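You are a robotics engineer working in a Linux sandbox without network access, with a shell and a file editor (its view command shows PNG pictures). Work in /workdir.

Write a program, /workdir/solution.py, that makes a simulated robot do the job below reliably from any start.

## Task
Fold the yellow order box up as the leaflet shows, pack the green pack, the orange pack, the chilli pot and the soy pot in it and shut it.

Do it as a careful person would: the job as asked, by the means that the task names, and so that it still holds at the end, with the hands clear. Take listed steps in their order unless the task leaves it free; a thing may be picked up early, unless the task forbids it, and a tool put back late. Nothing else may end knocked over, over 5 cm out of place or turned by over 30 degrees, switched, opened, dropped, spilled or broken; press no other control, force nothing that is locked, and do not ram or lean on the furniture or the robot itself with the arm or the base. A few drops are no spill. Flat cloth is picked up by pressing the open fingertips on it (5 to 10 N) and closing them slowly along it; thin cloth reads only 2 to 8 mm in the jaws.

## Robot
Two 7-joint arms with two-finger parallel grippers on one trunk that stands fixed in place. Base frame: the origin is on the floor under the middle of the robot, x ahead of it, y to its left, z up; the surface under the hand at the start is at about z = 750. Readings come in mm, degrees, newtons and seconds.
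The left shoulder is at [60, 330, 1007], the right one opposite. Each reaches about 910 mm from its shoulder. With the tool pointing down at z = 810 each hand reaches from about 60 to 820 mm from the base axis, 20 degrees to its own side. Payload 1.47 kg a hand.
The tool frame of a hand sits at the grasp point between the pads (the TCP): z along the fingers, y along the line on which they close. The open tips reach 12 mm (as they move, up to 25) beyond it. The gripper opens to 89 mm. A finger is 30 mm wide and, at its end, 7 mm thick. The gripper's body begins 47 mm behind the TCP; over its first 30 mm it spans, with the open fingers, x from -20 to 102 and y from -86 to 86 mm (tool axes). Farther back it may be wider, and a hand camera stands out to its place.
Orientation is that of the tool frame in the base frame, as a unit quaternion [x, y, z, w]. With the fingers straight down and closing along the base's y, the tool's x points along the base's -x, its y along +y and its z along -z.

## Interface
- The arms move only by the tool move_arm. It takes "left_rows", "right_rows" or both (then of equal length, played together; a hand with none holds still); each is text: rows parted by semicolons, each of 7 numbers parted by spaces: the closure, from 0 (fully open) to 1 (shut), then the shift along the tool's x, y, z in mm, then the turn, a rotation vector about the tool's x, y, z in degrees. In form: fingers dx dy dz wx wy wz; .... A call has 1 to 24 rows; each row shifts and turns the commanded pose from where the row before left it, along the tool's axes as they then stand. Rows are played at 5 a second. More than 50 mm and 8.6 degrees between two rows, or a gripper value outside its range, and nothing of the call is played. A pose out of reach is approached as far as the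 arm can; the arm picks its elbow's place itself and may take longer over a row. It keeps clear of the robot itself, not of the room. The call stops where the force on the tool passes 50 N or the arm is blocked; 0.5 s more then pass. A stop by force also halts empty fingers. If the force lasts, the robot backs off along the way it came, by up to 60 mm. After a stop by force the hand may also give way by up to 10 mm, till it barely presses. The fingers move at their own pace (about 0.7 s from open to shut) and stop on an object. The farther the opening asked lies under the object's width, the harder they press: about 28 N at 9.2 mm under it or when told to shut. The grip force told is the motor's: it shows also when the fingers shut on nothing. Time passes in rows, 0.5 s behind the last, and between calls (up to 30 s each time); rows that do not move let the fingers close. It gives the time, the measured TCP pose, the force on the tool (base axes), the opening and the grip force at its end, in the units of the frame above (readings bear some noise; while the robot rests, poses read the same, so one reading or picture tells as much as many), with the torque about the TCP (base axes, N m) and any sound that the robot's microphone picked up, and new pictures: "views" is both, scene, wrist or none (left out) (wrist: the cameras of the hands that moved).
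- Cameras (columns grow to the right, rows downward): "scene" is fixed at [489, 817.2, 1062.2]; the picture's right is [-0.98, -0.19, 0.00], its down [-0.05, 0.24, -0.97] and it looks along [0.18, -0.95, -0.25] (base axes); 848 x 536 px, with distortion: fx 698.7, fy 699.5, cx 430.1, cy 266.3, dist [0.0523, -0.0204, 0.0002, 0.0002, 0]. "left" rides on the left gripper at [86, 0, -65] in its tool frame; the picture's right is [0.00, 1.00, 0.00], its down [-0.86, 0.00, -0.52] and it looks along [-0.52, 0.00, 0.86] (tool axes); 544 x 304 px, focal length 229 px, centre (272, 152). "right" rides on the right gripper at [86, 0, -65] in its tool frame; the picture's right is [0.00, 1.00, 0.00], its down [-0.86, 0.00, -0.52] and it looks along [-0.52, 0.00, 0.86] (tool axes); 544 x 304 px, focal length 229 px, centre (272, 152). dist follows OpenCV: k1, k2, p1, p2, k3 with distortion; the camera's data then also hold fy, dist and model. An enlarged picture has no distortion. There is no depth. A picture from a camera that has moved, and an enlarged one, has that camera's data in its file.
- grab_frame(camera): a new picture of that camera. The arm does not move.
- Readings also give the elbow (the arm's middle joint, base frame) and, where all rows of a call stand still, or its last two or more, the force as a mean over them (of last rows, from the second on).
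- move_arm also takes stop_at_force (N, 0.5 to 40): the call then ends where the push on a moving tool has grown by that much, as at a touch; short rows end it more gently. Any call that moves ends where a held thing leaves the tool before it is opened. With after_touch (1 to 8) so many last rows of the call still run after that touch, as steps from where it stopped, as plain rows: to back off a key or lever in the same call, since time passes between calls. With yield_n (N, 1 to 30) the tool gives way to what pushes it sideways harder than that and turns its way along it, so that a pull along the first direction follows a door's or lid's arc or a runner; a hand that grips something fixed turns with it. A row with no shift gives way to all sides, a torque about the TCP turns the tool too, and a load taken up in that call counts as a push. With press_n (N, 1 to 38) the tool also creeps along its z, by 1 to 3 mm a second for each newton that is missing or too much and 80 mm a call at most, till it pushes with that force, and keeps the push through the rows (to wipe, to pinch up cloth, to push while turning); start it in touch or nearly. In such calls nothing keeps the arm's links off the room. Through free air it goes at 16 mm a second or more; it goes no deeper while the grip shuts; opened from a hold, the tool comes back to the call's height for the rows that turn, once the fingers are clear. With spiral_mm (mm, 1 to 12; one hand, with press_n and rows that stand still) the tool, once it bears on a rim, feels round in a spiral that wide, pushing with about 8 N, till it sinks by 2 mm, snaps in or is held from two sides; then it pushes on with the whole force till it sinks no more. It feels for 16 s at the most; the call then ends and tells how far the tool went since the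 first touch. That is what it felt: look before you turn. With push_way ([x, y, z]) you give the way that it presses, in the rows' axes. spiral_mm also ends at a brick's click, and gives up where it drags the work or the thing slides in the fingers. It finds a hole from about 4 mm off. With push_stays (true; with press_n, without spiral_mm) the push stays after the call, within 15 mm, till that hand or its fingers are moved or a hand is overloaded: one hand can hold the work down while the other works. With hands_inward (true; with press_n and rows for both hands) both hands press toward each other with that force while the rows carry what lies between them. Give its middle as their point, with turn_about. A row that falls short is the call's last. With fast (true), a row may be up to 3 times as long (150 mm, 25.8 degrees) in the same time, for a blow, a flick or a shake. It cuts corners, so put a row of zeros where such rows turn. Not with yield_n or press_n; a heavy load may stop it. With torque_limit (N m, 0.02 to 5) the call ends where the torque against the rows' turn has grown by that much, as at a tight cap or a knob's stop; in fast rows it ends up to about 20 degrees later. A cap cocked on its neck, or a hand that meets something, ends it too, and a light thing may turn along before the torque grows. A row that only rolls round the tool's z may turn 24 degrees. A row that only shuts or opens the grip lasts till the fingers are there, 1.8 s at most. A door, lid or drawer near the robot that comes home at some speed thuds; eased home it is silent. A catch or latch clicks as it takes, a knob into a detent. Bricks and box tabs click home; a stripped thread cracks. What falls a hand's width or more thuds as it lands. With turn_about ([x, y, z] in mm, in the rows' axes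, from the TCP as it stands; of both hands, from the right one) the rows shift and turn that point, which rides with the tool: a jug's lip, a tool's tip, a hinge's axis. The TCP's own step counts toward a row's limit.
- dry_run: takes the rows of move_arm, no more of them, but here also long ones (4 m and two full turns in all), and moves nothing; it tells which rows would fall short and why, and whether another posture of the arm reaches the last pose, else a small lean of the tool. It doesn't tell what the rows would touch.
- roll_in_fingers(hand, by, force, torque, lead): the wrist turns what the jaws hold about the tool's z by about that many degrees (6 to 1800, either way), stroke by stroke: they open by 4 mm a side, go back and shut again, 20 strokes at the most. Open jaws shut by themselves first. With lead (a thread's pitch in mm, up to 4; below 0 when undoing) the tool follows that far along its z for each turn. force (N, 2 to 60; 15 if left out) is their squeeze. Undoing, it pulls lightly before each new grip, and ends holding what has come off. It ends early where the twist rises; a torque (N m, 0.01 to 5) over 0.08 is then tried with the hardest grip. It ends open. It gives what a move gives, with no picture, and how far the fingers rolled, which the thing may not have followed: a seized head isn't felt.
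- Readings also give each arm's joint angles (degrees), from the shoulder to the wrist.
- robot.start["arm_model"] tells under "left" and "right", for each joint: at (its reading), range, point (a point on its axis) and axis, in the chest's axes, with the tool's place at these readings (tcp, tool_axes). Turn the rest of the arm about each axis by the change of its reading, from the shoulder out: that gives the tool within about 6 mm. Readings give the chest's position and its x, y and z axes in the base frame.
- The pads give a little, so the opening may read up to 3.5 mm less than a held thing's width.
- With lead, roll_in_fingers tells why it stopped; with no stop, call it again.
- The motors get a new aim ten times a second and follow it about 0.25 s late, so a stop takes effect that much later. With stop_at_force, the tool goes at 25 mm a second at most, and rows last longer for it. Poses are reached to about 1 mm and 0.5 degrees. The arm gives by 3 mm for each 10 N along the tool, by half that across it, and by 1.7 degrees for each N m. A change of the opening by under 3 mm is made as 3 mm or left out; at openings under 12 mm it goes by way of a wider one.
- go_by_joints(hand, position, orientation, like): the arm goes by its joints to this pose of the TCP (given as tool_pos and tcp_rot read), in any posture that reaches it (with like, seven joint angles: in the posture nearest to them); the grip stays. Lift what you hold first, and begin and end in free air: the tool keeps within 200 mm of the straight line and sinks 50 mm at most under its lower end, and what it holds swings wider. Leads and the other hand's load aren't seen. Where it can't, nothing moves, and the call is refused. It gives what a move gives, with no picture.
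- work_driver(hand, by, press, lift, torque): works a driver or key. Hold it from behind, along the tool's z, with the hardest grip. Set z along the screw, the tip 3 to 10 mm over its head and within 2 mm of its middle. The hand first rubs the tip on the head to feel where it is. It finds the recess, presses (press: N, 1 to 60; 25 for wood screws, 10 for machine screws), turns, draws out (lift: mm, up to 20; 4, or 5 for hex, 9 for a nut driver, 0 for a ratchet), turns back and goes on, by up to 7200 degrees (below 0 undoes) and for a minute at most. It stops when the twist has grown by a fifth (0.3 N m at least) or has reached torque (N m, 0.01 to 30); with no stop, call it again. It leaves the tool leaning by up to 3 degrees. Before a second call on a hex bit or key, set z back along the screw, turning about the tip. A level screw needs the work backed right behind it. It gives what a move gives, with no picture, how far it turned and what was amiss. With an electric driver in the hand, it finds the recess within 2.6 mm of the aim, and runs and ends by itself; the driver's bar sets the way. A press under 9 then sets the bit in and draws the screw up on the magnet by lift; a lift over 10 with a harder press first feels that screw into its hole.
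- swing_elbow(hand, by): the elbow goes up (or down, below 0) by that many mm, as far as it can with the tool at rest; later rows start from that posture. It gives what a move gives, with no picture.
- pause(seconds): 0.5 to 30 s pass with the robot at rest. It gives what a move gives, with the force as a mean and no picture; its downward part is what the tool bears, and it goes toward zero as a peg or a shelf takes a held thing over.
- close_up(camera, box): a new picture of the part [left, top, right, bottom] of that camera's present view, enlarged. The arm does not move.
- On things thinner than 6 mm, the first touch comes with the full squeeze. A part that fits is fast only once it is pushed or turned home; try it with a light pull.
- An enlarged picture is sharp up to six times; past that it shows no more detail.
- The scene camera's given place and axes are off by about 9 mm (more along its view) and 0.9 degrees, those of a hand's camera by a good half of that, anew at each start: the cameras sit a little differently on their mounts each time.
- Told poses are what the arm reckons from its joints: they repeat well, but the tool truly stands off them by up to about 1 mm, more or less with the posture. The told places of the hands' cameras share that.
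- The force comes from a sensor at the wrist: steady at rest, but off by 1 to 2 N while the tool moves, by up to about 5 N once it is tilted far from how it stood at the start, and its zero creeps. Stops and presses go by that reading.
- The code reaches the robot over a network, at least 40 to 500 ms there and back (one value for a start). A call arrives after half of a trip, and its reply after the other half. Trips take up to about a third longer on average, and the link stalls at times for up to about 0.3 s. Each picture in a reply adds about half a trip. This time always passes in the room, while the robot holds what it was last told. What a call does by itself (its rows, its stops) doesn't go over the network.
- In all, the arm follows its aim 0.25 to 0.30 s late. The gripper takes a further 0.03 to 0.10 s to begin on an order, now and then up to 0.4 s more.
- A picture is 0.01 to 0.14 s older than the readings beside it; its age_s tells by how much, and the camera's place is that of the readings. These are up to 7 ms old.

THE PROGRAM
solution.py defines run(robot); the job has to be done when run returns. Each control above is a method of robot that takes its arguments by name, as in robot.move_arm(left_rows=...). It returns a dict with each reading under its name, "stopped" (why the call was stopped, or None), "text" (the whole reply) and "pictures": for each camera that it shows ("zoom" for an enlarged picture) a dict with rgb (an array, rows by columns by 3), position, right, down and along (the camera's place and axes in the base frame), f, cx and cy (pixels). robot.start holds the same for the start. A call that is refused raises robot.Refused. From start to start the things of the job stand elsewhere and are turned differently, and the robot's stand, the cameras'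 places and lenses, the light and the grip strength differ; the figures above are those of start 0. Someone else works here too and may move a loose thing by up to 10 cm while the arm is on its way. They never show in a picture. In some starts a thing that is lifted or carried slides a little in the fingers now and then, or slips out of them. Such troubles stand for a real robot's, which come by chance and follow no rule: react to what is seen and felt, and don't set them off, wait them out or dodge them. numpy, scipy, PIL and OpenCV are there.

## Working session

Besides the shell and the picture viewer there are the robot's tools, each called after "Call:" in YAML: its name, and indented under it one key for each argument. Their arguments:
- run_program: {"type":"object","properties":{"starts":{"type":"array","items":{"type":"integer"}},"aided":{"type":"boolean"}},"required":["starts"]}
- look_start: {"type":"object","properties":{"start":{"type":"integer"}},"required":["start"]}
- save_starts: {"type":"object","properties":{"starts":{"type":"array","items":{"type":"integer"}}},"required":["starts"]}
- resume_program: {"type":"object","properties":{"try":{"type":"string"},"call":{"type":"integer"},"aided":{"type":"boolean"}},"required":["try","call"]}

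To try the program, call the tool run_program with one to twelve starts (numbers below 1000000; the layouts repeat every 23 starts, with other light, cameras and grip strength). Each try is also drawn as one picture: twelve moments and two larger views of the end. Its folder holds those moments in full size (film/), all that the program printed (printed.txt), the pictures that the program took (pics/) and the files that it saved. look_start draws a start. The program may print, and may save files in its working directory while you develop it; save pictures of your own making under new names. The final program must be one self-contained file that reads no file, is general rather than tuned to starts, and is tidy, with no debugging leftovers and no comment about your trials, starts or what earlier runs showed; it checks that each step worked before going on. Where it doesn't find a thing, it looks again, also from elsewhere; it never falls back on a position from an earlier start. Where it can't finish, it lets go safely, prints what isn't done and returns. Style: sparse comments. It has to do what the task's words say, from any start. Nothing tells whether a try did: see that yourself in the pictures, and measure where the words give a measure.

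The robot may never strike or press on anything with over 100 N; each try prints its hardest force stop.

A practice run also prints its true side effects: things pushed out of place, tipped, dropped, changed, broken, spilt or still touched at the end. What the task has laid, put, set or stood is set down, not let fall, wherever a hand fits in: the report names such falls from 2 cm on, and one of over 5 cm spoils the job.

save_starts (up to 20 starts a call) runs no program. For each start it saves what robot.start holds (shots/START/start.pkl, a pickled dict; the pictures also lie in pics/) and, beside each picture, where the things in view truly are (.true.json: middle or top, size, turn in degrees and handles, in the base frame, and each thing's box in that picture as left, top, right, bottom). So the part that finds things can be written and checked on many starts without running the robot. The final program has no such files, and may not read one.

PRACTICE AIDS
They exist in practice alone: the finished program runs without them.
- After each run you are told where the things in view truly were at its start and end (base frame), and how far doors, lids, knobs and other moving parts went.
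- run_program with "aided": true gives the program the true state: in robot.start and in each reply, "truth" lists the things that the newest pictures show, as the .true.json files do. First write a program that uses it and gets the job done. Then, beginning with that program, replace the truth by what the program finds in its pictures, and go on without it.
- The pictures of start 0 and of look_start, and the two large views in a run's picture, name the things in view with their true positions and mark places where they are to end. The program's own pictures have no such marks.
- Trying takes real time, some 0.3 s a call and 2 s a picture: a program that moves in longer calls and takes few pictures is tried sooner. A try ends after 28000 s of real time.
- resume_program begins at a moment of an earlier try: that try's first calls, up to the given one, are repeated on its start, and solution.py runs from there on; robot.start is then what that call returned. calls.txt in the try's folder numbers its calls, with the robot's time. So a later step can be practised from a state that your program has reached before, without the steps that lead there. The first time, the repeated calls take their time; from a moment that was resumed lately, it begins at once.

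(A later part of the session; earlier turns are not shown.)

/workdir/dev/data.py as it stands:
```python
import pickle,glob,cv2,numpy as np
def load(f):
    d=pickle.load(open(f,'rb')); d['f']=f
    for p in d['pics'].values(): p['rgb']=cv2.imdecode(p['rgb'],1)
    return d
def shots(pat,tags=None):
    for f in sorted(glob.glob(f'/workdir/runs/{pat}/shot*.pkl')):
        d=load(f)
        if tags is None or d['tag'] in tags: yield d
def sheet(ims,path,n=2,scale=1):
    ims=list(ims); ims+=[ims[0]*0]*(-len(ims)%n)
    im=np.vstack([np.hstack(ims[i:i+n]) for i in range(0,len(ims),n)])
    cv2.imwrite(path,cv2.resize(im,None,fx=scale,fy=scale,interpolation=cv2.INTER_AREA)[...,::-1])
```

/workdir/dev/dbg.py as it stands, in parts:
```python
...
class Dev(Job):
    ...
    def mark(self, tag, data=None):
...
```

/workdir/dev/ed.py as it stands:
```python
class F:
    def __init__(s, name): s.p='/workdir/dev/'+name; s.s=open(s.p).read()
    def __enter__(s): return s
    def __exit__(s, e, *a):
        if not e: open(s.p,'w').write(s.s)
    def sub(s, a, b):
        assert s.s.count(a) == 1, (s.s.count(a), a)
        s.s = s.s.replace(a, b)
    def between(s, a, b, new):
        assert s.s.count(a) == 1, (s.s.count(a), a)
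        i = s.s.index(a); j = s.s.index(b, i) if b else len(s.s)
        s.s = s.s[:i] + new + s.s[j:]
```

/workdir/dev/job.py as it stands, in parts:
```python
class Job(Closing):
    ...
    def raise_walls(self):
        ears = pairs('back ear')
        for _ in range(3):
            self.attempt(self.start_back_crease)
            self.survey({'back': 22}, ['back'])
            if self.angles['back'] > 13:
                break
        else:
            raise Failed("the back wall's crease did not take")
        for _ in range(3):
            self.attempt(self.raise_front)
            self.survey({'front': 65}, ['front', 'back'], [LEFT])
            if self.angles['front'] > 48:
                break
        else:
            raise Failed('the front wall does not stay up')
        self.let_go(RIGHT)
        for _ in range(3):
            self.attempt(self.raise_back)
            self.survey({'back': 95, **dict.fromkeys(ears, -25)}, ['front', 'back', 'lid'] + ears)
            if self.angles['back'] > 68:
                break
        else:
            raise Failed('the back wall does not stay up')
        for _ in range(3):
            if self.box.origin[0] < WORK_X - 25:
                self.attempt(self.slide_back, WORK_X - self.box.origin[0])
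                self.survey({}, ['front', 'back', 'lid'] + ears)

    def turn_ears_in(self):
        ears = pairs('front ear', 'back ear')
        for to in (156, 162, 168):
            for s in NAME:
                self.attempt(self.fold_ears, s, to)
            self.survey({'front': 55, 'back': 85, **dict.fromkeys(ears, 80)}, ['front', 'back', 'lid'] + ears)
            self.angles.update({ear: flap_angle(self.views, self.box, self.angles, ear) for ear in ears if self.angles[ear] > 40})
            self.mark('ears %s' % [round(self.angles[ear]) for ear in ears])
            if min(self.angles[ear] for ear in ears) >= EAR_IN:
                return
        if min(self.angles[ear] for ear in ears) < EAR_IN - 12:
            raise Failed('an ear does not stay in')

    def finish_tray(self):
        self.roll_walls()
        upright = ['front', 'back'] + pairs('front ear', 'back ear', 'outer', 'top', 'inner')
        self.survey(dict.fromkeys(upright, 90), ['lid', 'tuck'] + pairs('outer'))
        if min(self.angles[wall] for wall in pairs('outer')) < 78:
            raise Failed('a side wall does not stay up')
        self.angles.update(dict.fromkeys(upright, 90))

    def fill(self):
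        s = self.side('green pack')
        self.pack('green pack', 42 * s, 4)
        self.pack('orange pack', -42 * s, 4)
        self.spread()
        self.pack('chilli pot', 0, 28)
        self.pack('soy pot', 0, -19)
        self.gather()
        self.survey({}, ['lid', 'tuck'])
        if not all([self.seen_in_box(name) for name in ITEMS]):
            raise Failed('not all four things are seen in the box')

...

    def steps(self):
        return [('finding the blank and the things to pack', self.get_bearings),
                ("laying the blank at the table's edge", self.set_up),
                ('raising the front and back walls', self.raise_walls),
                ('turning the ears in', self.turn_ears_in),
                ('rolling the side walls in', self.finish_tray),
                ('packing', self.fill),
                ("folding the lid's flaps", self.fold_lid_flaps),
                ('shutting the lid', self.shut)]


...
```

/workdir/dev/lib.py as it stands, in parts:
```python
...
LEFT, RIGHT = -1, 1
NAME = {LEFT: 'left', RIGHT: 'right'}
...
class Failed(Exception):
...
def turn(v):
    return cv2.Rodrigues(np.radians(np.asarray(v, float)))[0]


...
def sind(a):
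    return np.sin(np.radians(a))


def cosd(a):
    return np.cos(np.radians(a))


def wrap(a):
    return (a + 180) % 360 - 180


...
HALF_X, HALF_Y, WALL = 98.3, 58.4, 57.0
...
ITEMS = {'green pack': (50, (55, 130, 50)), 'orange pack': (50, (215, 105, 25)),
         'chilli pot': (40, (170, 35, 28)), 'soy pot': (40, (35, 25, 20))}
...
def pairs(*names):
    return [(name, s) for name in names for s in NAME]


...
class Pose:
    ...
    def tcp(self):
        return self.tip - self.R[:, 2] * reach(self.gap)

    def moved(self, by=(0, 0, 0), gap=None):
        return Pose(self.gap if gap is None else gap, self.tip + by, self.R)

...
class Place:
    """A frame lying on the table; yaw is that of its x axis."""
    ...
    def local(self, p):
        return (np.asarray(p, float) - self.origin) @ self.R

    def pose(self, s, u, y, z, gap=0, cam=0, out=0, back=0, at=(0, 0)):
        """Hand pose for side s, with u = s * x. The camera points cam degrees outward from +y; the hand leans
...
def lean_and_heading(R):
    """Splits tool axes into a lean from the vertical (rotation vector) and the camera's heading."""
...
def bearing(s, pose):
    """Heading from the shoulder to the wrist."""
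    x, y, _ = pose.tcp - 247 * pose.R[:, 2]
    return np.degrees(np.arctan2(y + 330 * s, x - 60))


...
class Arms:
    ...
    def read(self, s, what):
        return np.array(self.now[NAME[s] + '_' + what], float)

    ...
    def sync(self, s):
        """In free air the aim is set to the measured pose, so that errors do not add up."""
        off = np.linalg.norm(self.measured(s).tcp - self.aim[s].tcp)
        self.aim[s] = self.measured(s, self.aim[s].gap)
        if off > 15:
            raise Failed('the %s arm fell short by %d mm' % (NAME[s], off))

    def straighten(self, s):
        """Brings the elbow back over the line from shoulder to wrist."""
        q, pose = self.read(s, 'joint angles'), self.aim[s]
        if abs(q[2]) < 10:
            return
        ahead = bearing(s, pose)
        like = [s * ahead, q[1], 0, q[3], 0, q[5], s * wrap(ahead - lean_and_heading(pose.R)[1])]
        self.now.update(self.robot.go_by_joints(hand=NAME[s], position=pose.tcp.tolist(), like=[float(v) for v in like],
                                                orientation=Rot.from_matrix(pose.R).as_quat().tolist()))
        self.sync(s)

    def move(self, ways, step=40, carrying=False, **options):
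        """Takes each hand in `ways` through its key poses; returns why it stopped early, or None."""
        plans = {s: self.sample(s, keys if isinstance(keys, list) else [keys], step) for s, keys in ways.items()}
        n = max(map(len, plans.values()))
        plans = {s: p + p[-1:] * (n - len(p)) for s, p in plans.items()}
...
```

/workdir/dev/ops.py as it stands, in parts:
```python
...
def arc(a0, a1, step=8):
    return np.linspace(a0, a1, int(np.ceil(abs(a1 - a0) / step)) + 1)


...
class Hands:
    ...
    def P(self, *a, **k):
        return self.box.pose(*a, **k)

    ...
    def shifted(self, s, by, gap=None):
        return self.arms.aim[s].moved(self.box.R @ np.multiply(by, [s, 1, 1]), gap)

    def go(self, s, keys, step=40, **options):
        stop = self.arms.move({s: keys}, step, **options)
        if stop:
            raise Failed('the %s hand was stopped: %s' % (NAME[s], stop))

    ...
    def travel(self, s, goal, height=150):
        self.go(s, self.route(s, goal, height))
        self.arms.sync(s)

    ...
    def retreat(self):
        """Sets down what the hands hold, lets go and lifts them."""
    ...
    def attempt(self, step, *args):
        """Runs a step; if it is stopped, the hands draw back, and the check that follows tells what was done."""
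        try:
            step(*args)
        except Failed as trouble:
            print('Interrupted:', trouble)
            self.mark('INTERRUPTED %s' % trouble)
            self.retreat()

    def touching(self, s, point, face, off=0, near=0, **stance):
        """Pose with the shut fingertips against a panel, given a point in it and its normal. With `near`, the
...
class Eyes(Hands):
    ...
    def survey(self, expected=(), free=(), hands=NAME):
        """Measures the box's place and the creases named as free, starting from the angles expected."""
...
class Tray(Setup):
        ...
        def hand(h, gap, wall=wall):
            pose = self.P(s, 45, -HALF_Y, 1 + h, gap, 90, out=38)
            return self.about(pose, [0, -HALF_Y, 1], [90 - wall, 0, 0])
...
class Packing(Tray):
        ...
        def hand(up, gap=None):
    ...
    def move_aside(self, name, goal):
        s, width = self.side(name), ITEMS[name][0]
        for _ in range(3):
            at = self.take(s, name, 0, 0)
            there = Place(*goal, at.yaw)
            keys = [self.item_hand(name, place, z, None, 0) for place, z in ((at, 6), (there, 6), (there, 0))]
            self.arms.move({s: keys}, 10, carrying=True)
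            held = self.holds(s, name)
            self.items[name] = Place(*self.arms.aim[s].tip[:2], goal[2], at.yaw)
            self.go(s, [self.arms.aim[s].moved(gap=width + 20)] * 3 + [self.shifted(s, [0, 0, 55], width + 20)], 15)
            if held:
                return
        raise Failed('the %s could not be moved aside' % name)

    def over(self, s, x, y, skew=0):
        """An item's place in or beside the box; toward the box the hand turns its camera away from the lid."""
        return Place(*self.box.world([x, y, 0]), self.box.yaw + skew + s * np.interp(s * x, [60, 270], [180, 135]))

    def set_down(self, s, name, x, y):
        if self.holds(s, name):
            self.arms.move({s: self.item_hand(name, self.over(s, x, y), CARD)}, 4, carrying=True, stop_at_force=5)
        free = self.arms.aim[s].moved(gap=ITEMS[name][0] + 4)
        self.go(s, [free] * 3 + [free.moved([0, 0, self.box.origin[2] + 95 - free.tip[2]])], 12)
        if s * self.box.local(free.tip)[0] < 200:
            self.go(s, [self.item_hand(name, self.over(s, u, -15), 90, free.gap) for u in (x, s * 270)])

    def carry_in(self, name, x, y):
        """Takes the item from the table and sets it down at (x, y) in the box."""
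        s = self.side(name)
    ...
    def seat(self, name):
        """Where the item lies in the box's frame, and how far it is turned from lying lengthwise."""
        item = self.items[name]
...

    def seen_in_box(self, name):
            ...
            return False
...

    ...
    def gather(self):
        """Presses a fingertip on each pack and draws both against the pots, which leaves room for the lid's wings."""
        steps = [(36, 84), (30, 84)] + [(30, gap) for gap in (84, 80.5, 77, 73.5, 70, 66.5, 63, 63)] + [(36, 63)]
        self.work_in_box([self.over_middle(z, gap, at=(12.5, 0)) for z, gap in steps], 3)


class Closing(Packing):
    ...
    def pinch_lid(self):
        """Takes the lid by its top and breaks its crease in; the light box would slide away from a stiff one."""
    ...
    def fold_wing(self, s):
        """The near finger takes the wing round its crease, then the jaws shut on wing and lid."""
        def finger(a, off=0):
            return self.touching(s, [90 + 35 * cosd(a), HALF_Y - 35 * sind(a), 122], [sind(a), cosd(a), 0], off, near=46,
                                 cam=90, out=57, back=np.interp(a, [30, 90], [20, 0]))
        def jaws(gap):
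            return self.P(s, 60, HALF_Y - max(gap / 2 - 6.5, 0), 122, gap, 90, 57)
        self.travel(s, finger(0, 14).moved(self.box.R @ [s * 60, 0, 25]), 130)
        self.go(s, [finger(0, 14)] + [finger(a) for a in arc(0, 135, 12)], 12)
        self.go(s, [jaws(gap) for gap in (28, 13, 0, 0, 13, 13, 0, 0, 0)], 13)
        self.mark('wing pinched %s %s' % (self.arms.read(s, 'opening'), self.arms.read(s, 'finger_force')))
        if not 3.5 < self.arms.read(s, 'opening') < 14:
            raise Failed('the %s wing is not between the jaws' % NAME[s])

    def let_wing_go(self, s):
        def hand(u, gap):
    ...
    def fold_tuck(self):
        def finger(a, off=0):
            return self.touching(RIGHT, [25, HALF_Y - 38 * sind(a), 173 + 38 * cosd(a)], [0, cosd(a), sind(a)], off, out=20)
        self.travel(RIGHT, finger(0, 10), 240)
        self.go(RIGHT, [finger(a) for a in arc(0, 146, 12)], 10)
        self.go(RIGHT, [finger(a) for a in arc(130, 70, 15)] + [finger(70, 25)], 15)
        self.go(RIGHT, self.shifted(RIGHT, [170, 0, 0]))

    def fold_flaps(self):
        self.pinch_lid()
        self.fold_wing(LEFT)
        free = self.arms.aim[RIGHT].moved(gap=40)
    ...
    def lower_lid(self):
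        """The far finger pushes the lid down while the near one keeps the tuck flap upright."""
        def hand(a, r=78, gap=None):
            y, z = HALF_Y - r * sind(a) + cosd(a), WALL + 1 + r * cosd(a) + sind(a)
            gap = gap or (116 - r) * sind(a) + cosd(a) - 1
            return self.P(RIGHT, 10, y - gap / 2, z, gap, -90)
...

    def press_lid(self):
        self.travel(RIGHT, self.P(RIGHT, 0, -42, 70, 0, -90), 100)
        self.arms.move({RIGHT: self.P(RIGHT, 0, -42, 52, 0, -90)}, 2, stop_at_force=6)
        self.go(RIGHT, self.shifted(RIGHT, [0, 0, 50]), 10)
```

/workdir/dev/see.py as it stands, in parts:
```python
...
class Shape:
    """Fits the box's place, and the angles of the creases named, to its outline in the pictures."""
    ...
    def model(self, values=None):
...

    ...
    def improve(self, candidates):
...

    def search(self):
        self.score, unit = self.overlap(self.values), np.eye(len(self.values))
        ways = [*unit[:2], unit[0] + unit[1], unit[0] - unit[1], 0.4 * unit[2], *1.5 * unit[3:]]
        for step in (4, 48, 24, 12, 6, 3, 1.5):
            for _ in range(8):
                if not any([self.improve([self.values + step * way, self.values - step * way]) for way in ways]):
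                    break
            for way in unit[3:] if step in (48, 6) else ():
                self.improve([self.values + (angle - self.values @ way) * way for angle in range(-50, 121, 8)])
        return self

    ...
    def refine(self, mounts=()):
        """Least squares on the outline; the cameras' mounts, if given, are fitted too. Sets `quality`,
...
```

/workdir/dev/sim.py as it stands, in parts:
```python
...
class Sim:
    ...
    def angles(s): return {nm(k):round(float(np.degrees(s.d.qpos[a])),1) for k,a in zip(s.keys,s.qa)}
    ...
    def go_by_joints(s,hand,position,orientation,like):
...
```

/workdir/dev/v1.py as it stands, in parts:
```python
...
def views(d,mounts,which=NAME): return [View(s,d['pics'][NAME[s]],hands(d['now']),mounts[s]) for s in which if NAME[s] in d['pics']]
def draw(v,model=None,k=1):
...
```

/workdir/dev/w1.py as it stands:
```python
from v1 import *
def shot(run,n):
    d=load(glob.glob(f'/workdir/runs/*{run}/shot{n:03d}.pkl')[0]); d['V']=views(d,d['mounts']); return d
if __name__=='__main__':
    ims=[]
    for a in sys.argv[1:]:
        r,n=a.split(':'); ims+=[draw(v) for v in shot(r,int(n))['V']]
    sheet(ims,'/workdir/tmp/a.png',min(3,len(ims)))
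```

```bash
cd /workdir && for r in 036_start0 036_start16 036_start19 037_start1 037_start2 037_start5 037_start6; do echo == $r; ./L $r 380 600 | sed -n '/folding the lid/,$p' | grep -v '^##' | sed 's/| J.*//' | cut -c1-150; done
```

```text
== 036_start0
404 wing pinched 6.7 27.5: Lwing=172 | box [1 1 0] -0 lF[1 0 0] rF[0 2 4] 
414 wing pinched 7.3 27.7: tuck=72 Rwing=172 | box [2 0 0] -0 
423 SURVEY q 0.94 at [490. -12.] -91 lid 7/9 tuck 72/72 Lwing 138/104 Rwing 152/97: Lwing=104 lid=9 Rwing=97 | box [ 1 -2  0] -0 
428 tuck in: back=91 tuck=114 lid=53 | box [ 1 -4  0] -0 rF[ 0 -2  5] 
430 lid 89: tuck=92 lid=87 | box [ 1 -7  0] -0 rF[0 0 2] 
439 SURVEY q 0.97 at [483. -12.] -91 lid 86/91: tuck=89 lid=91 | box [1 0 0] 0 
440 DONE | box [1 0 0] 0 
== 036_start16
392 wing pinched 6.7 27.7: Lwing=172 | box [2 2 0] -0 rF[0 3 3] 
402 wing pinched 7.2 27.9: Rwing=172 tuck=71 | box [2 0 0] -0 
412 SURVEY q 0.94 at [545. -21.] -92 lid 7/9 tuck 72/71 Lwing 147/104 Rwing 149/97: Rwing=97 lid=9 Lwing=104 | box [ 0 -2  0] 0 
417 tuck in: lid=55 tuck=114 | box [-1 -3  0] 0 rF[ 0 -2  5] 
419 lid 89: back=91 lid=88 tuck=92 Lwing=100 | box [ 0 -6  0] -1 rF[1 1 2] 
427 SURVEY q 0.99 at [540. -20.] -93 lid 86/91: lid=91 tuck=88 | box [ 1 -1  0] -0 
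428 DONE | box [ 1 -1  0] -0 
== 036_start19
382 wing pinched 6.8 28.0: Lwing=172 | box [0 1 1] 0 lF[ 1 -4  4] rF[0 2 3] 
392 wing pinched 7.1 27.8: Rwing=172 tuck=72 | box [1 0 1] 0 lF[-1 -2  4] 
402 SURVEY q 0.96 at [543. -20.] -92 lid 6/9 tuck 72/72 Lwing 135/104 Rwing 138/96: Rwing=96 Lwing=104 lid=9 | box [-1 -1  1] -0 
407 tuck in: back=91 lid=54 tuck=114 | box [-1 -3  1] -0 rF[ 1 -2  4] 
409 lid 89: lid=87 tuck=92 | box [-1 -6  1] -0 rF[ 0 -1  2] 
417 SURVEY q 0.98 at [538. -19.] -92 lid 86/91: lid=91 tuck=88 | box [ 0 -1  1] -0 
418 DONE | box [ 0 -1  1] -0 
== 037_start1
380 SURVEY q 0.97 at [474. -18.] -88 lid 7/9 tuck 71/70 Lwing 140/104 Rwing 148/96: Lwing=104 Rwing=96 lid=9 | box [ 0 -1  0] 0 
385 tuck in: back=91 tuck=114 lid=56 | box [0 1 0] 0 rF[ 0 -2  3] 
387 lid 89: Rinner=90 tuck=65 lid=86 | box [ 1 -2  0] -1 rF[ 0 -1  2] 
396 SURVEY q 0.81 at [478. -17.] -88 lid 52/52: tuck=57 lid=52 | box [0 0 0] 0 
401 tuck in: tuck=105 lid=60 | box [0 4 0] 0 rF[-1 -1  1] 
403 lid 89: lid=62 | box [ -1 -13   0] 1 rF[ 3  6 23] 
412 SURVEY q 0.96 at [461. -17.] -88 lid 86/92: tuck=88 lid=92 | box [ 0 -1  0] -0 
413 DONE | box [ 0 -1  0] -0 
== 037_start2
381 wing pinched 6.8 27.6: Lwing=172 | box [1 2 1] -0 lF[ 0 -5 -3] rF[0 3 3] 
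391 wing pinched 7.2 11.9: Rwing=172 tuck=70 | box [1 1 1] -0 lF[ 1 -5 -2] rF[1 2 2] 
401 SURVEY q 0.98 at [541.  33.] -90 lid 7/9 tuck 70/70 Lwing 2/104 Rwing 0/102: Lwing=104 lid=9 Rwing=102 | box [0 0 1] 0 
410 wing pinched 0.0 22.5: front=90 Lwing=125 lid=-4 tuck=62 | box [-2 45  1] 0 lF[ 1 -3 -3] 
411 INTERRUPTED the left wing is not between the jaws | box [-2 45  1] 0 lF[ 1 -3 -3] 
418 SURVEY q 0.98 at [587.  35.] -91 lid 0/2 tuck 58/56 Lwing 92/104 Rwing 103/102: Lwing=104 lid=2 tuck=56 | box [ 0 -1  1] -0 
423 tuck in: lid=55 tuck=114 | box [-1 -2  1] -0 rF[ 0 -2  5] 
425 lid 89: back=91 lid=87 tuck=92 | box [ 0 -4  1] -1 rF[ 0 -1  2] 
433 SURVEY q 0.98 at [582.  36.] -92 lid 85/91: lid=91 tuck=88 | box [1 1 1] -0 
434 DONE | box [1 1 1] -0 
== 037_start5
382 SURVEY q 0.95 at [475. -15.] -86 lid 7/9 tuck 70/71 Lwing 152/104 Rwing 143/103: Lwing=104 lid=9 Rwing=103 | box [ 0 -2  0] -1 
387 tuck in: lid=56 tuck=114 | box [-1 -2  0] 0 rF[0 0 4] 
389 lid 89: back=91 lid=88 tuck=92 | box [ 0 -4  0] -1 
398 SURVEY q 0.96 at [472. -14.] -86 lid 86/91: lid=91 tuck=88 | box [ 1 -1  0] -1 
399 DONE | box [ 1 -1  0] -1 
== 037_start6
406 wing pinched 6.8 27.6: Lwing=172 | box [0 0 0] 0 lF[-1 -2 -1] rF[0 3 1] 
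416 wing pinched 7.2 28.0: tuck=72 Rwing=172 | box [1 0 0] 0 
426 SURVEY q 0.94 at [485. -14.] -90 lid 7/9 tuck 71/72 Lwing 142/104 Rwing 158/97: Lwing=104 lid=9 Rwing=97 | box [ 0 -1  0] -0 
431 tuck in: lid=55 back=91 tuck=114 | box [-1 -2  0] 1 rF[-1 -2  4] 
433 lid 89: lid=87 tuck=92 | box [-1 -5  0] -1 rF[-1  2  2] 
441 SURVEY q 0.97 at [481. -14.] -91 lid 86/91: lid=91 tuck=88 | box [-1 -1  0] -0 
442 DONE | box [-1 -1  0] -0 
```

```bash
cd /workdir && ls runs/037_start1/pics | tail -24 | tr '\n' ' '; W=200 ./L 037_start1 335 420 | grep -v '^##' | sed 's/| J.*//' ; sed -n 381,390p runs/037_start1/calls.txt
```

```text
404_scene.json 404_scene.png 412_left.json 412_left.png 413_right.json 413_right.png 418_scene.json 418_scene.png 420_scene.json 420_scene.png 428_left.json 428_left.png 429_right.json 429_right.png 434_scene.json 434_scene.png 436_scene.json 436_scene.png 444_left.json 444_left.png 445_right.json 445_right.png 446_scene.json 446_scene.png 341 SURVEY q 0.89 at [466. -14.] -86  | box [1 0 0] -1 
341 spot soy pot 0.81 at [446. -13.] e [0. 2.]  tilt 0 z 766
352 SURVEY q 0.80 at [466. -14.] -86 lid 0/1 tuck -3/0 | box [1 0 0] -1 
352 spot green pack 0.80 at [469.  33.] e [ 1. -2.] 1 tilt 0 z 766
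352 spot orange pack 0.82 at [474. -65.] e [ 2. -3.] 0 tilt 0 z 766
352 spot chilli pot 0.81 at [495. -11.] e [-1.  2.]  tilt 0 z 766
352 spot soy pot 0.81 at [445. -13.] e [-1.  2.]  tilt 0 z 766
361 wing pinched 6.9 27.5: Lwing=172 | box [3 1 0] -1 lF[ 0 -4 -1] rF[-1  2  2] 
371 wing pinched 7.5 27.7: tuck=70 Rwing=172 | box [3 1 0] 0 lF[ 1  0 -2] 
380 SURVEY q 0.97 at [474. -18.] -88 lid 7/9 tuck 71/70 Lwing 140/104 Rwing 148/96: Lwing=104 Rwing=96 lid=9 | box [ 0 -1  0] 0 
385 tuck in: back=91 tuck=114 lid=56 | box [0 1 0] 0 rF[ 0 -2  3] 
387 lid 89: Rinner=90 tuck=65 lid=86 | box [ 1 -2  0] -1 rF[ 0 -1  2] 
396 SURVEY q 0.81 at [478. -17.] -88 lid 52/52: tuck=57 lid=52 | box [0 0 0] 0 
401 tuck in: tuck=105 lid=60 | box [0 4 0] 0 rF[-1 -1  1] 
403 lid 89: lid=62 | box [ -1 -13   0] 1 rF[ 3  6 23] 
412 SURVEY q 0.96 at [461. -17.] -88 lid 86/92: tuck=88 lid=92 | box [ 0 -1  0] -0 
413 DONE | box [ 0 -1  0] -0 
381 951.6 s move_arm
382 954.2 s move_arm
383 959.7 s move_arm
384 961.2 s move_arm
385 961.3 s grab_frame
386 965.8 s move_arm
387 966.0 s grab_frame
388 968.5 s move_arm
389 971.6 s move_arm
390 973.7 s move_arm
```

```bash
cd /workdir && python3 - <<'E'
import cv2,numpy as np,glob
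def im(r,n,c=None):
    f=glob.glob(f'runs/{r}/pics/{n}_scene.png')[0]; return cv2.imread(f)
a=[im('037_start1',n) for n in (418,420,434,436)]
a=[cv2.resize(x[170:430,250:640],None,fx=1.5,fy=1.5) for x in a]
cv2.imwrite('tmp/a.png',np.vstack([np.hstack(a[:2]),np.hstack(a[2:])]))
E
```

```text
(no output)
```

View /workdir/tmp/a.png

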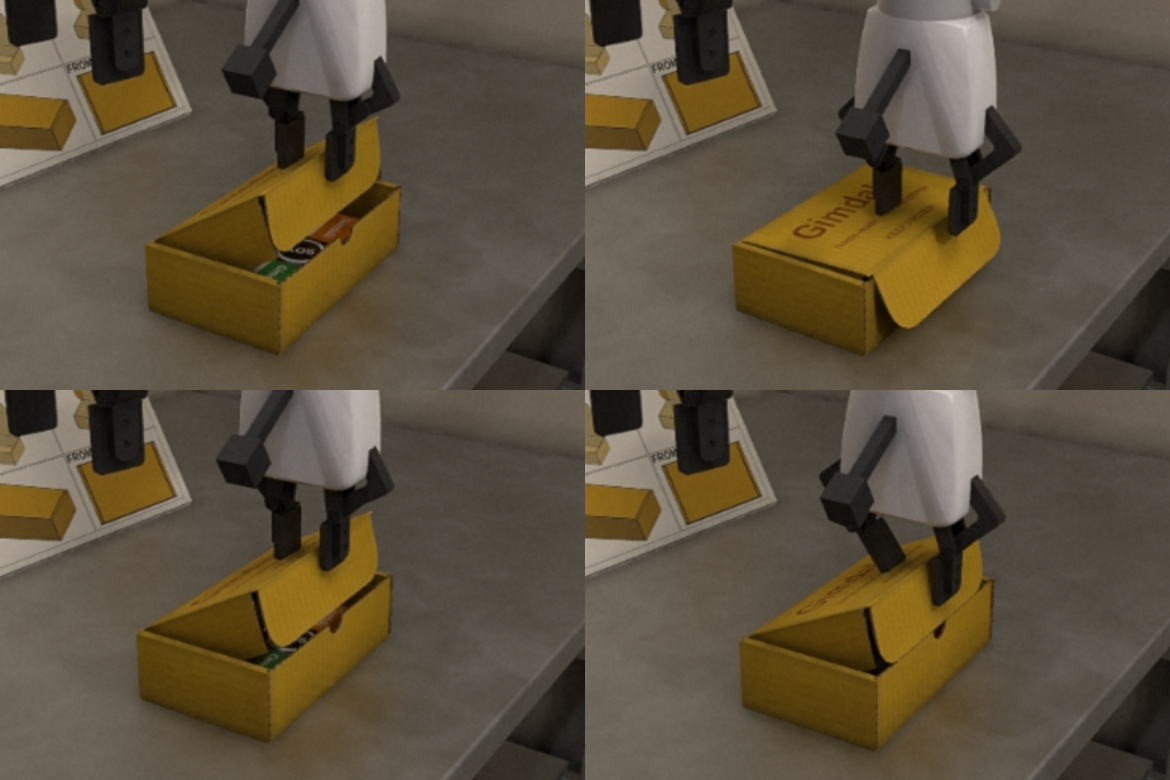

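```bash
cd /workdir
cd dev && cat > w6.py <<'E'
from v1 import *
import re,sys
for d in sorted(glob.glob('/workdir/runs/'+sys.argv[1]+'*')):
    L=open(d+'/log.txt').read()
    m=re.findall(r'(\d+) SURVEY[^\n]*lid[^\n]*\n\d+ spot green',L)
    if not m: continue
    T=load(d+'/shot%03d.pkl'%int(m[-1]))['T']; b=T['yellow order box']; B=Place(*b['centre'],b['yaw'])
    print(d.split('/')[-1],[ (B.local(T[n]['centre'])[:2].round().astype(int).tolist(), round(wrap(2*(T[n]['yaw']-b['yaw']))/2) if 'pack' in n else '') for n in ITEMS])
E
python3 w6.py '03[67]'
```

```text
036_start0 [([-49, 4], 0), ([46, 7], 1), ([0, 29], ''), ([0, -16], '')]
036_start16 [([-50, 4], -5), ([46, 6], 2), ([0, 28], ''), ([0, -19], '')]
036_start19 [([-49, 8], -2), ([46, 4], 0), ([1, 29], ''), ([1, -17], '')]
037_start1 [([-50, 5], 1), ([47, 4], 2), ([0, 30], ''), ([-1, -20], '')]
037_start2 [([-49, 4], -1), ([45, 1], 1), ([-2, 29], ''), ([0, -20], '')]
037_start21 [([-49, 6], 1), ([46, 5], 1), ([-1, 31], ''), ([-1, -15], '')]
037_start4 [([-54, 3], 0), ([46, 5], 1), ([0, 31], ''), ([-1, -17], '')]
037_start5 [([-48, 9], -4), ([46, 4], 2), ([-1, 28], ''), ([-2, -20], '')]
037_start6 [([-49, 6], -2), ([51, 6], 2), ([3, 30], ''), ([-1, -19], '')]
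```

```bash
cd /workdir/dev && cat v1.py && cat > w7.py <<'E'
# regression of survey fits on saved shots: python3 w7.py RUNGLOB
from v1 import *
import re,sys
from multiprocessing import Pool
FULLN={'fe':'front ear','be':'back ear'}
def key(n): return (FULLN.get(n[1:],n[1:]),LEFT if n[0]=='L' else RIGHT) if n[0] in 'LR' else n
def job(a):
    d,n,cre,line=a; f=d+'/shot%03d.pkl'%n
    try: s=load(f)
    except Exception: return None
    cre=[c for c in cre if 'wing' not in c[0]]
    S=Shape(views(s,s['mounts']),Place(*s['box']),s['angles'],[key(c[0]) for c in cre]).search().refine(); b,ang=S.model()
    t=s['T']['yellow order box']; e=b.local(t['centre'])[:2]
    bad=[f'{c[0]} {ang[key(c[0])]:.0f}(was {c[1]})/{c[2]}' for c in cre if c[2]!='?' and max(abs(ang[key(c[0])]-int(c[2])),abs(int(c[1])-int(c[2])))>11]
    if bad or abs(e).max()>3 or S.quality<.7: return f"{d.split('/')[-1]} {n} q{S.quality:.2f} e{e.round()} {bad}"
if __name__=='__main__':
    J=[]
    for d in sorted(glob.glob('/workdir/runs/'+sys.argv[1]+'*')):
        for l in open(d+'/log.txt'):
            if 'SURVEY' in l:
                cre=re.findall(r'(\w+) (-?\d+)/(-?\d+|\?)',l)
                if cre: J.append((d,int(l.split()[0]),cre,l))
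    print(len(J))
    for r in Pool(2).map(job,J):
        if r: print(r)
E
python3 - <<'E'
import sys; sys.path.insert(0,'.')
from ed import F
with F('see.py') as f:
    f.sub("""            for way in unit[3:] if step in (48, 6) else ():
                self.improve([self.values + (angle - self.values @ way) * way for angle in range(-50, 121, 8)])
""","""            for name, way in zip(self.creases, unit[3:]):
                if step in (48, 6) and 'ear' in name[0]:
                    self.improve([self.values + (angle - self.values @ way) * way for angle in range(-50, 121, 8)])
""")
E
time OMP_NUM_THREADS=1 python3 w7.py '03[67]'
```

```text
import sys,time; sys.path.insert(0,'/workdir/dev')
from data import *
for f in ('lib','see'): exec(open(f'/workdir/dev/{f}.py').read())
def hands(n):
    A=Arms.__new__(Arms); A.now=n; return {s:A.measured(s) for s in NAME}
def views(d,mounts,which=NAME): return [View(s,d['pics'][NAME[s]],hands(d['now']),mounts[s]) for s in which if NAME[s] in d['pics']]
def draw(v,model=None,k=1):
    im=np.clip(v.rgb,0,255).astype(np.uint8); im[v.hidden>0]=im[v.hidden>0]//2+np.uint8([0,0,90])
    im=cv2.resize(im,None,fx=k,fy=k,interpolation=cv2.INTER_CUBIC)
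    if model:
        for c in panel_corners(*model): cv2.polylines(im,[np.int32(((v.project(c)+.5)*k-.5)*8)],True,(255,0,0),1,cv2.LINE_AA,3)
    return im
if __name__=='__main__':
  ims=[]
  for i in range(40):
    st=pickle.load(open(f'/workdir/shots/{i}/start.pkl','rb')); import json
    T={t['name']:t for g in glob.glob(f'/workdir/shots/{i}/pics/*.true.json') for t in (lambda x:x if isinstance(x,list) else x.get('things'))(json.load(open(g)))}['yellow order box']
    M={s:np.zeros(6) for s in NAME}; t0=time.time()
    V=views({'pics':st['pictures'],'now':st},M); b=find_blank(V,750); t1=time.time(); S=Shape(V,b,{}).search().refine(); c=S.model()[0]
    print(i,(b.origin[:2]-T['centre'][:2]).round(),round(wrap(b.yaw-T['yaw'])),(c.origin[:2]-T['centre'][:2]).round(),round(wrap(c.yaw-T['yaw']),1),'q %.2f n %d t %.1f %.1f'%(S.quality,len(S.left),t1-t0,time.time()-t1), end=' | ' if i%2==0 else '\n')
    if i<4: ims+=[draw(v,S.model()) for v in V]
  sheet(ims,'/workdir/tmp/a.png',4,.8)
99
036_start0 212 q0.94 e[ 0. -0.] ['front 57(was 55)/71']
036_start16 200 q0.95 e[ 0. -0.] ['front 54(was 54)/70']
036_start21 189 q0.93 e[-1. -1.] ['front 55(was 54)/70']
037_start1 162 q0.88 e[-0. -0.] ['front 54(was 53)/68']
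037_start1 352 q0.73 e[ 1. -0.] ['tuck -14(was -3)/0']
037_start2 187 q0.79 e[-0.  0.] ['lid 0(was 102)/0']
037_start2 222 q0.75 e[0. 1.] ['back 70(was 59)/78', 'lid 13(was 27)/0', 'Lbe 82(was 94)/75', 'Rbe 79(was 94)/74']
037_start21 366 q0.56 e[ 0. -1.] ['tuck -34(was 0)/0']
037_start4 182 q0.90 e[ 1. -1.] ['front 55(was 55)/71']
037_start5 262 q0.71 e[ 1. -1.] ['tuck 10(was -18)/1']
037_start6 200 q0.91 e[-0. -1.] ['front 55(was 54)/71']
037_start7 146 q0.88 e[-3.  0.] []
real	0m15.525s
user	0m28.590s
sys	0m0.889s
```

```bash
cd /workdir/dev && cat > w8.py <<'E'
from w1 import *
ims=[]
for a in sys.argv[1:]:
    r,n=a.split(':'); d=shot(r,int(n)); S=Shape(d['V'],Place(*d['box']),d['angles']).search().refine(); print(S.quality)
    for v in d['V']:
        im=draw(v,S.model()); ims+=[im, np.uint8(np.dstack([v.yellow*255,v.yellow*255,v.hidden*120]))]
sheet(ims,'/workdir/tmp/a.png',4,.75)
E
python3 w8.py 037_start21:366 037_start2:222 037_start5:262
```

```text
0.8318318318318318
0.47549019607843135
0.8747044917257684
```

View /workdir/tmp/a.png

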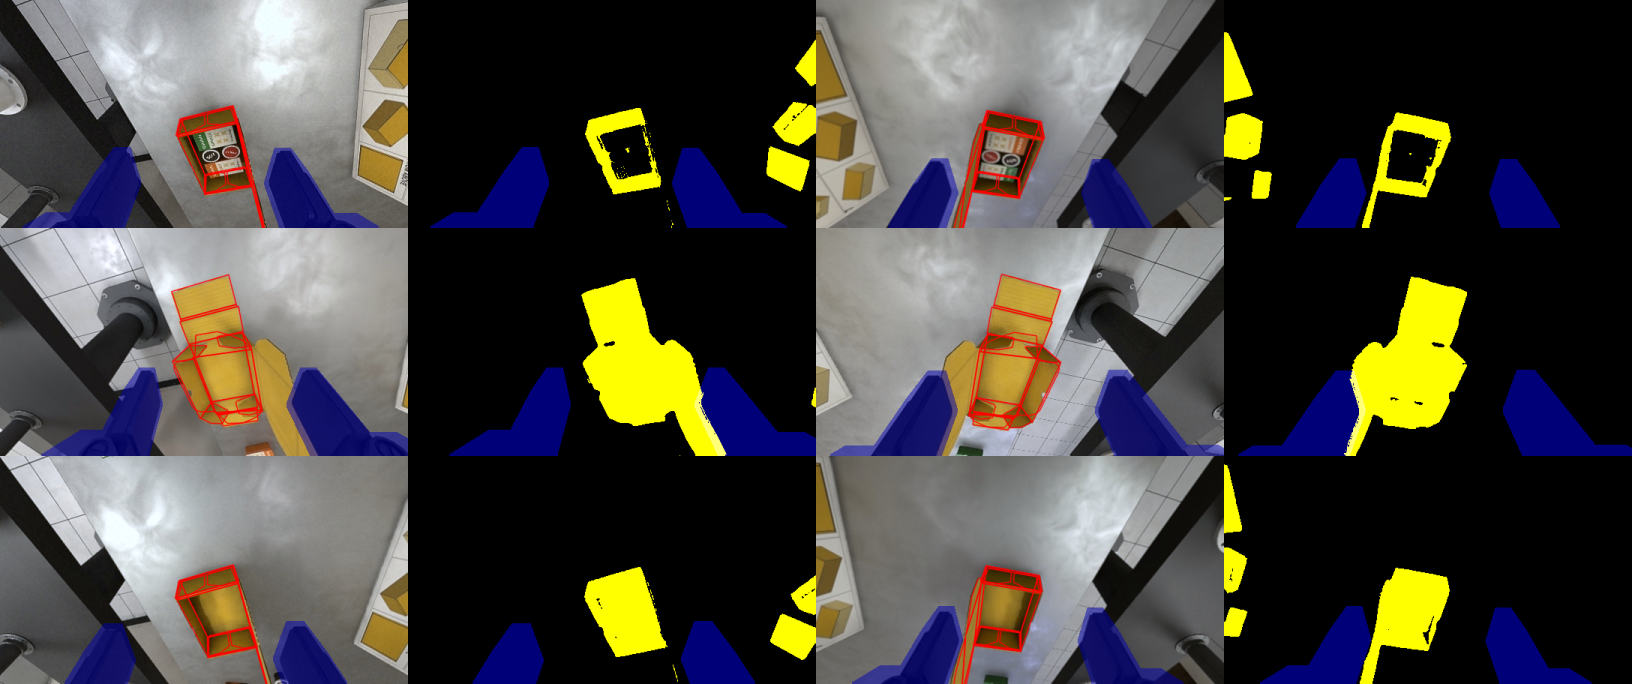

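```bash
cd /workdir/dev && python3 - <<'E'
import sys; sys.path.insert(0,'.')
from ed import F
with F('lib.py') as f:
    f.sub('''        ahead = bearing(s, pose)
        like = [s * ahead, q[1], 0, q[3], 0, q[5], s * wrap(ahead - lean_and_heading(pose.R)[1])]
        self.now.update(self.robot.go_by_joints(hand=NAME[s], position=pose.tcp.tolist(), like=[float(v) for v in like],
                                                orientation=Rot.from_matrix(pose.R).as_quat().tolist()))
        self.sync(s)
''','''        ahead = bearing(s, pose)
        like = [s * ahead, q[1], 0, q[3], 0, q[5], s * wrap(ahead - lean_and_heading(pose.R)[1])]
        # An upright upper arm has no side to swing the elbow to, so the hand steps out or in for it.
        self.aim[s] = pose.moved(turn([0, 0, ahead])[:, 0] * np.copysign(80, q[1]) * (abs(q[1]) < 14))
        self.now.update(self.robot.go_by_joints(
            hand=NAME[s], position=self.aim[s].tcp.tolist(), orientation=Rot.from_matrix(pose.R).as_quat().tolist(),
            like=[float(v) for v in like]))
        self.move({s: [pose] * 2})
        self.sync(s)
''')
with F('ops.py') as f:
    f.sub('''        """Runs a step; if it is stopped, the hands draw back, and the check that follows tells what was done."""
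        try:
            step(*args)
''','''        """Runs a step and tells whether it got to its end; if not, the hands draw back."""
        try:
            step(*args)
            return True
''')
    f.sub('''            self.mark('INTERRUPTED %s' % trouble)
            self.retreat()
''','''            self.mark('INTERRUPTED %s' % trouble)
            self.retreat()
            return False
''')
    f.sub('''        steps = [(36, 84), (30, 84)] + [(30, gap) for gap in (84, 80.5, 77, 73.5, 70, 66.5, 63, 63)] + [(36, 63)]
''','''        steps = [(36, 84), (29, 84)] + [(29, gap) for gap in np.linspace(84, 56, 9)] + [(29, 56), (36, 56)]
''')
    f.sub('''        if not 3.5 < self.arms.read(s, 'opening') < 14:
            raise Failed('the %s wing is not between the jaws' % NAME[s])
''','''        if not 3.5 < self.arms.read(s, 'opening') < 14:
            raise Failed('the %s wing is not between the jaws' % NAME[s])
        self.angles['wing', s] = 100
''')
    f.sub('''        self.go(RIGHT, self.shifted(RIGHT, [170, 0, 0]))

    def fold_flaps(self):
        self.pinch_lid()
''','''        self.angles['tuck'] = 72
        self.go(RIGHT, self.shifted(RIGHT, [170, 0, 0]))

    def fold_flaps(self):
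        """One hand holds the lid while the other folds."""
        if self.angles.get('tuck', 0) < 30:
            self.pinch_lid()
''')
    f.between("        def hand(a, r=78, gap=None):","    def press_lid",'''        def hand(a, r=72, gap=None, tilt=14):
            gap = gap or ((116 - r) * sind(a) + cosd(a) - 1) / cosd(tilt)
            y, z = HALF_Y - r * sind(a) + cosd(a), WALL + 1 + r * cosd(a) + sind(a)
            return self.P(RIGHT, 10, y, z, gap, -90, back=-tilt, at=(0, gap / 2))
        self.travel(RIGHT, hand(-6, 100, 86, 0), 215)
        keys = [hand(a, 100 - a * 28 / 48, 86, 0) for a in arc(0, 48, 6)]
        self.go(RIGHT, keys + [hand(57, 72, 86, 0), hand(58, 72, 62, 0), hand(59, 72, 50, 7)] + [hand(60)] * 3, 8)
        self.mark('tuck in')
        self.go(RIGHT, [hand(a) for a in arc(60, 72, 2)], 4)
        self.mark('lid 72')
        self.arms.move({RIGHT: [hand(73, 72, 62), hand(89, 78, 60, 0)]}, 4, stop_at_force=12)
        self.mark('lid 89')
        self.go(RIGHT, self.shifted(RIGHT, [0, 0, 45]), 10)

''')
    f.between("    def press_lid","        self.go(RIGHT, self.shifted(RIGHT, [0, 0, 50]), 10)",'''    def press_lid(self, force):
        self.travel(RIGHT, self.P(RIGHT, 0, -42, 125, 0, -90), 125)
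        self.arms.move({RIGHT: self.P(RIGHT, 0, -42, 52, 0, -90)}, 4, stop_at_force=force)
        self.mark('lid pressed')
''')
with F('job.py') as f:
    f.sub("['front', 'back', 'lid'] + ears)\n            if self.angles['back'] > 68","['front', 'back'] + ears)\n            if self.angles['back'] > 68")
    f.sub("self.survey({}, ['front', 'back', 'lid'] + ears)","self.survey({}, ['front', 'back'] + ears)")
    f.sub("80)}, ['front', 'back', 'lid'] + ears)","80)}, ['front', 'back'] + ears)")
    f.sub("['lid', 'tuck'] + pairs('outer'))","pairs('outer'))")
    f.between("        self.gather()\n","    def steps(self):",'''        for _ in range(3):
            self.attempt(self.gather)
            self.survey()
            if not all([self.seen_in_box(name) for name in ITEMS]):
                raise Failed('not all four things are seen in the box')
            if max(abs(self.seat(name)[0]) for name in ITEMS) < 52:
                return

    def fold_lid_flaps(self):
        for _ in range(3):
            pinched = self.attempt(self.fold_flaps)
            self.survey({}, ['lid', 'tuck'] if 'tuck' in self.angles else ['lid'])
            if pinched and self.angles['tuck'] > 50:
                return
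        raise Failed("the lid's flaps do not stay folded")

    def shut(self):
        for force in (6, 14, 22):
            self.attempt(self.lower_lid)
            self.attempt(self.press_lid, force)
            self.survey({'lid': 90, 'tuck': 90}, ['lid'])
            if self.angles['lid'] > 82:
                return
        raise Failed('the lid does not stay shut')

''')
E
cat ed.py; tail -22 ops.py; cd ..; ./mkdev
```

```text
class F:
    def __init__(s, name): s.p='/workdir/dev/'+name; s.s=open(s.p).read()
    def __enter__(s): return s
    def __exit__(s, e, *a):
        if not e: open(s.p,'w').write(s.s)
    def sub(s, a, b):
        assert s.s.count(a) == 1, (s.s.count(a), a)
        s.s = s.s.replace(a, b)
    def between(s, a, b, new):
        assert s.s.count(a) == 1, (s.s.count(a), a)
        i = s.s.index(a); j = s.s.index(b, i) if b else len(s.s)
        s.s = s.s[:i] + new + s.s[j:]

    def lower_lid(self):
        """The far finger pushes the lid down while the near one keeps the tuck flap upright."""
        def hand(a, r=72, gap=None, tilt=14):
            gap = gap or ((116 - r) * sind(a) + cosd(a) - 1) / cosd(tilt)
            y, z = HALF_Y - r * sind(a) + cosd(a), WALL + 1 + r * cosd(a) + sind(a)
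            return self.P(RIGHT, 10, y, z, gap, -90, back=-tilt, at=(0, gap / 2))
        self.travel(RIGHT, hand(-6, 100, 86, 0), 215)
        keys = [hand(a, 100 - a * 28 / 48, 86, 0) for a in arc(0, 48, 6)]
        self.go(RIGHT, keys + [hand(57, 72, 86, 0), hand(58, 72, 62, 0), hand(59, 72, 50, 7)] + [hand(60)] * 3, 8)
        self.mark('tuck in')
        self.go(RIGHT, [hand(a) for a in arc(60, 72, 2)], 4)
        self.mark('lid 72')
        self.arms.move({RIGHT: [hand(73, 72, 62), hand(89, 78, 60, 0)]}, 4, stop_at_force=12)
        self.mark('lid 89')
        self.go(RIGHT, self.shifted(RIGHT, [0, 0, 45]), 10)

    def press_lid(self, force):
        self.travel(RIGHT, self.P(RIGHT, 0, -42, 125, 0, -90), 125)
        self.arms.move({RIGHT: self.P(RIGHT, 0, -42, 52, 0, -90)}, 4, stop_at_force=force)
        self.mark('lid pressed')
        self.go(RIGHT, self.shifted(RIGHT, [0, 0, 50]), 10)
```

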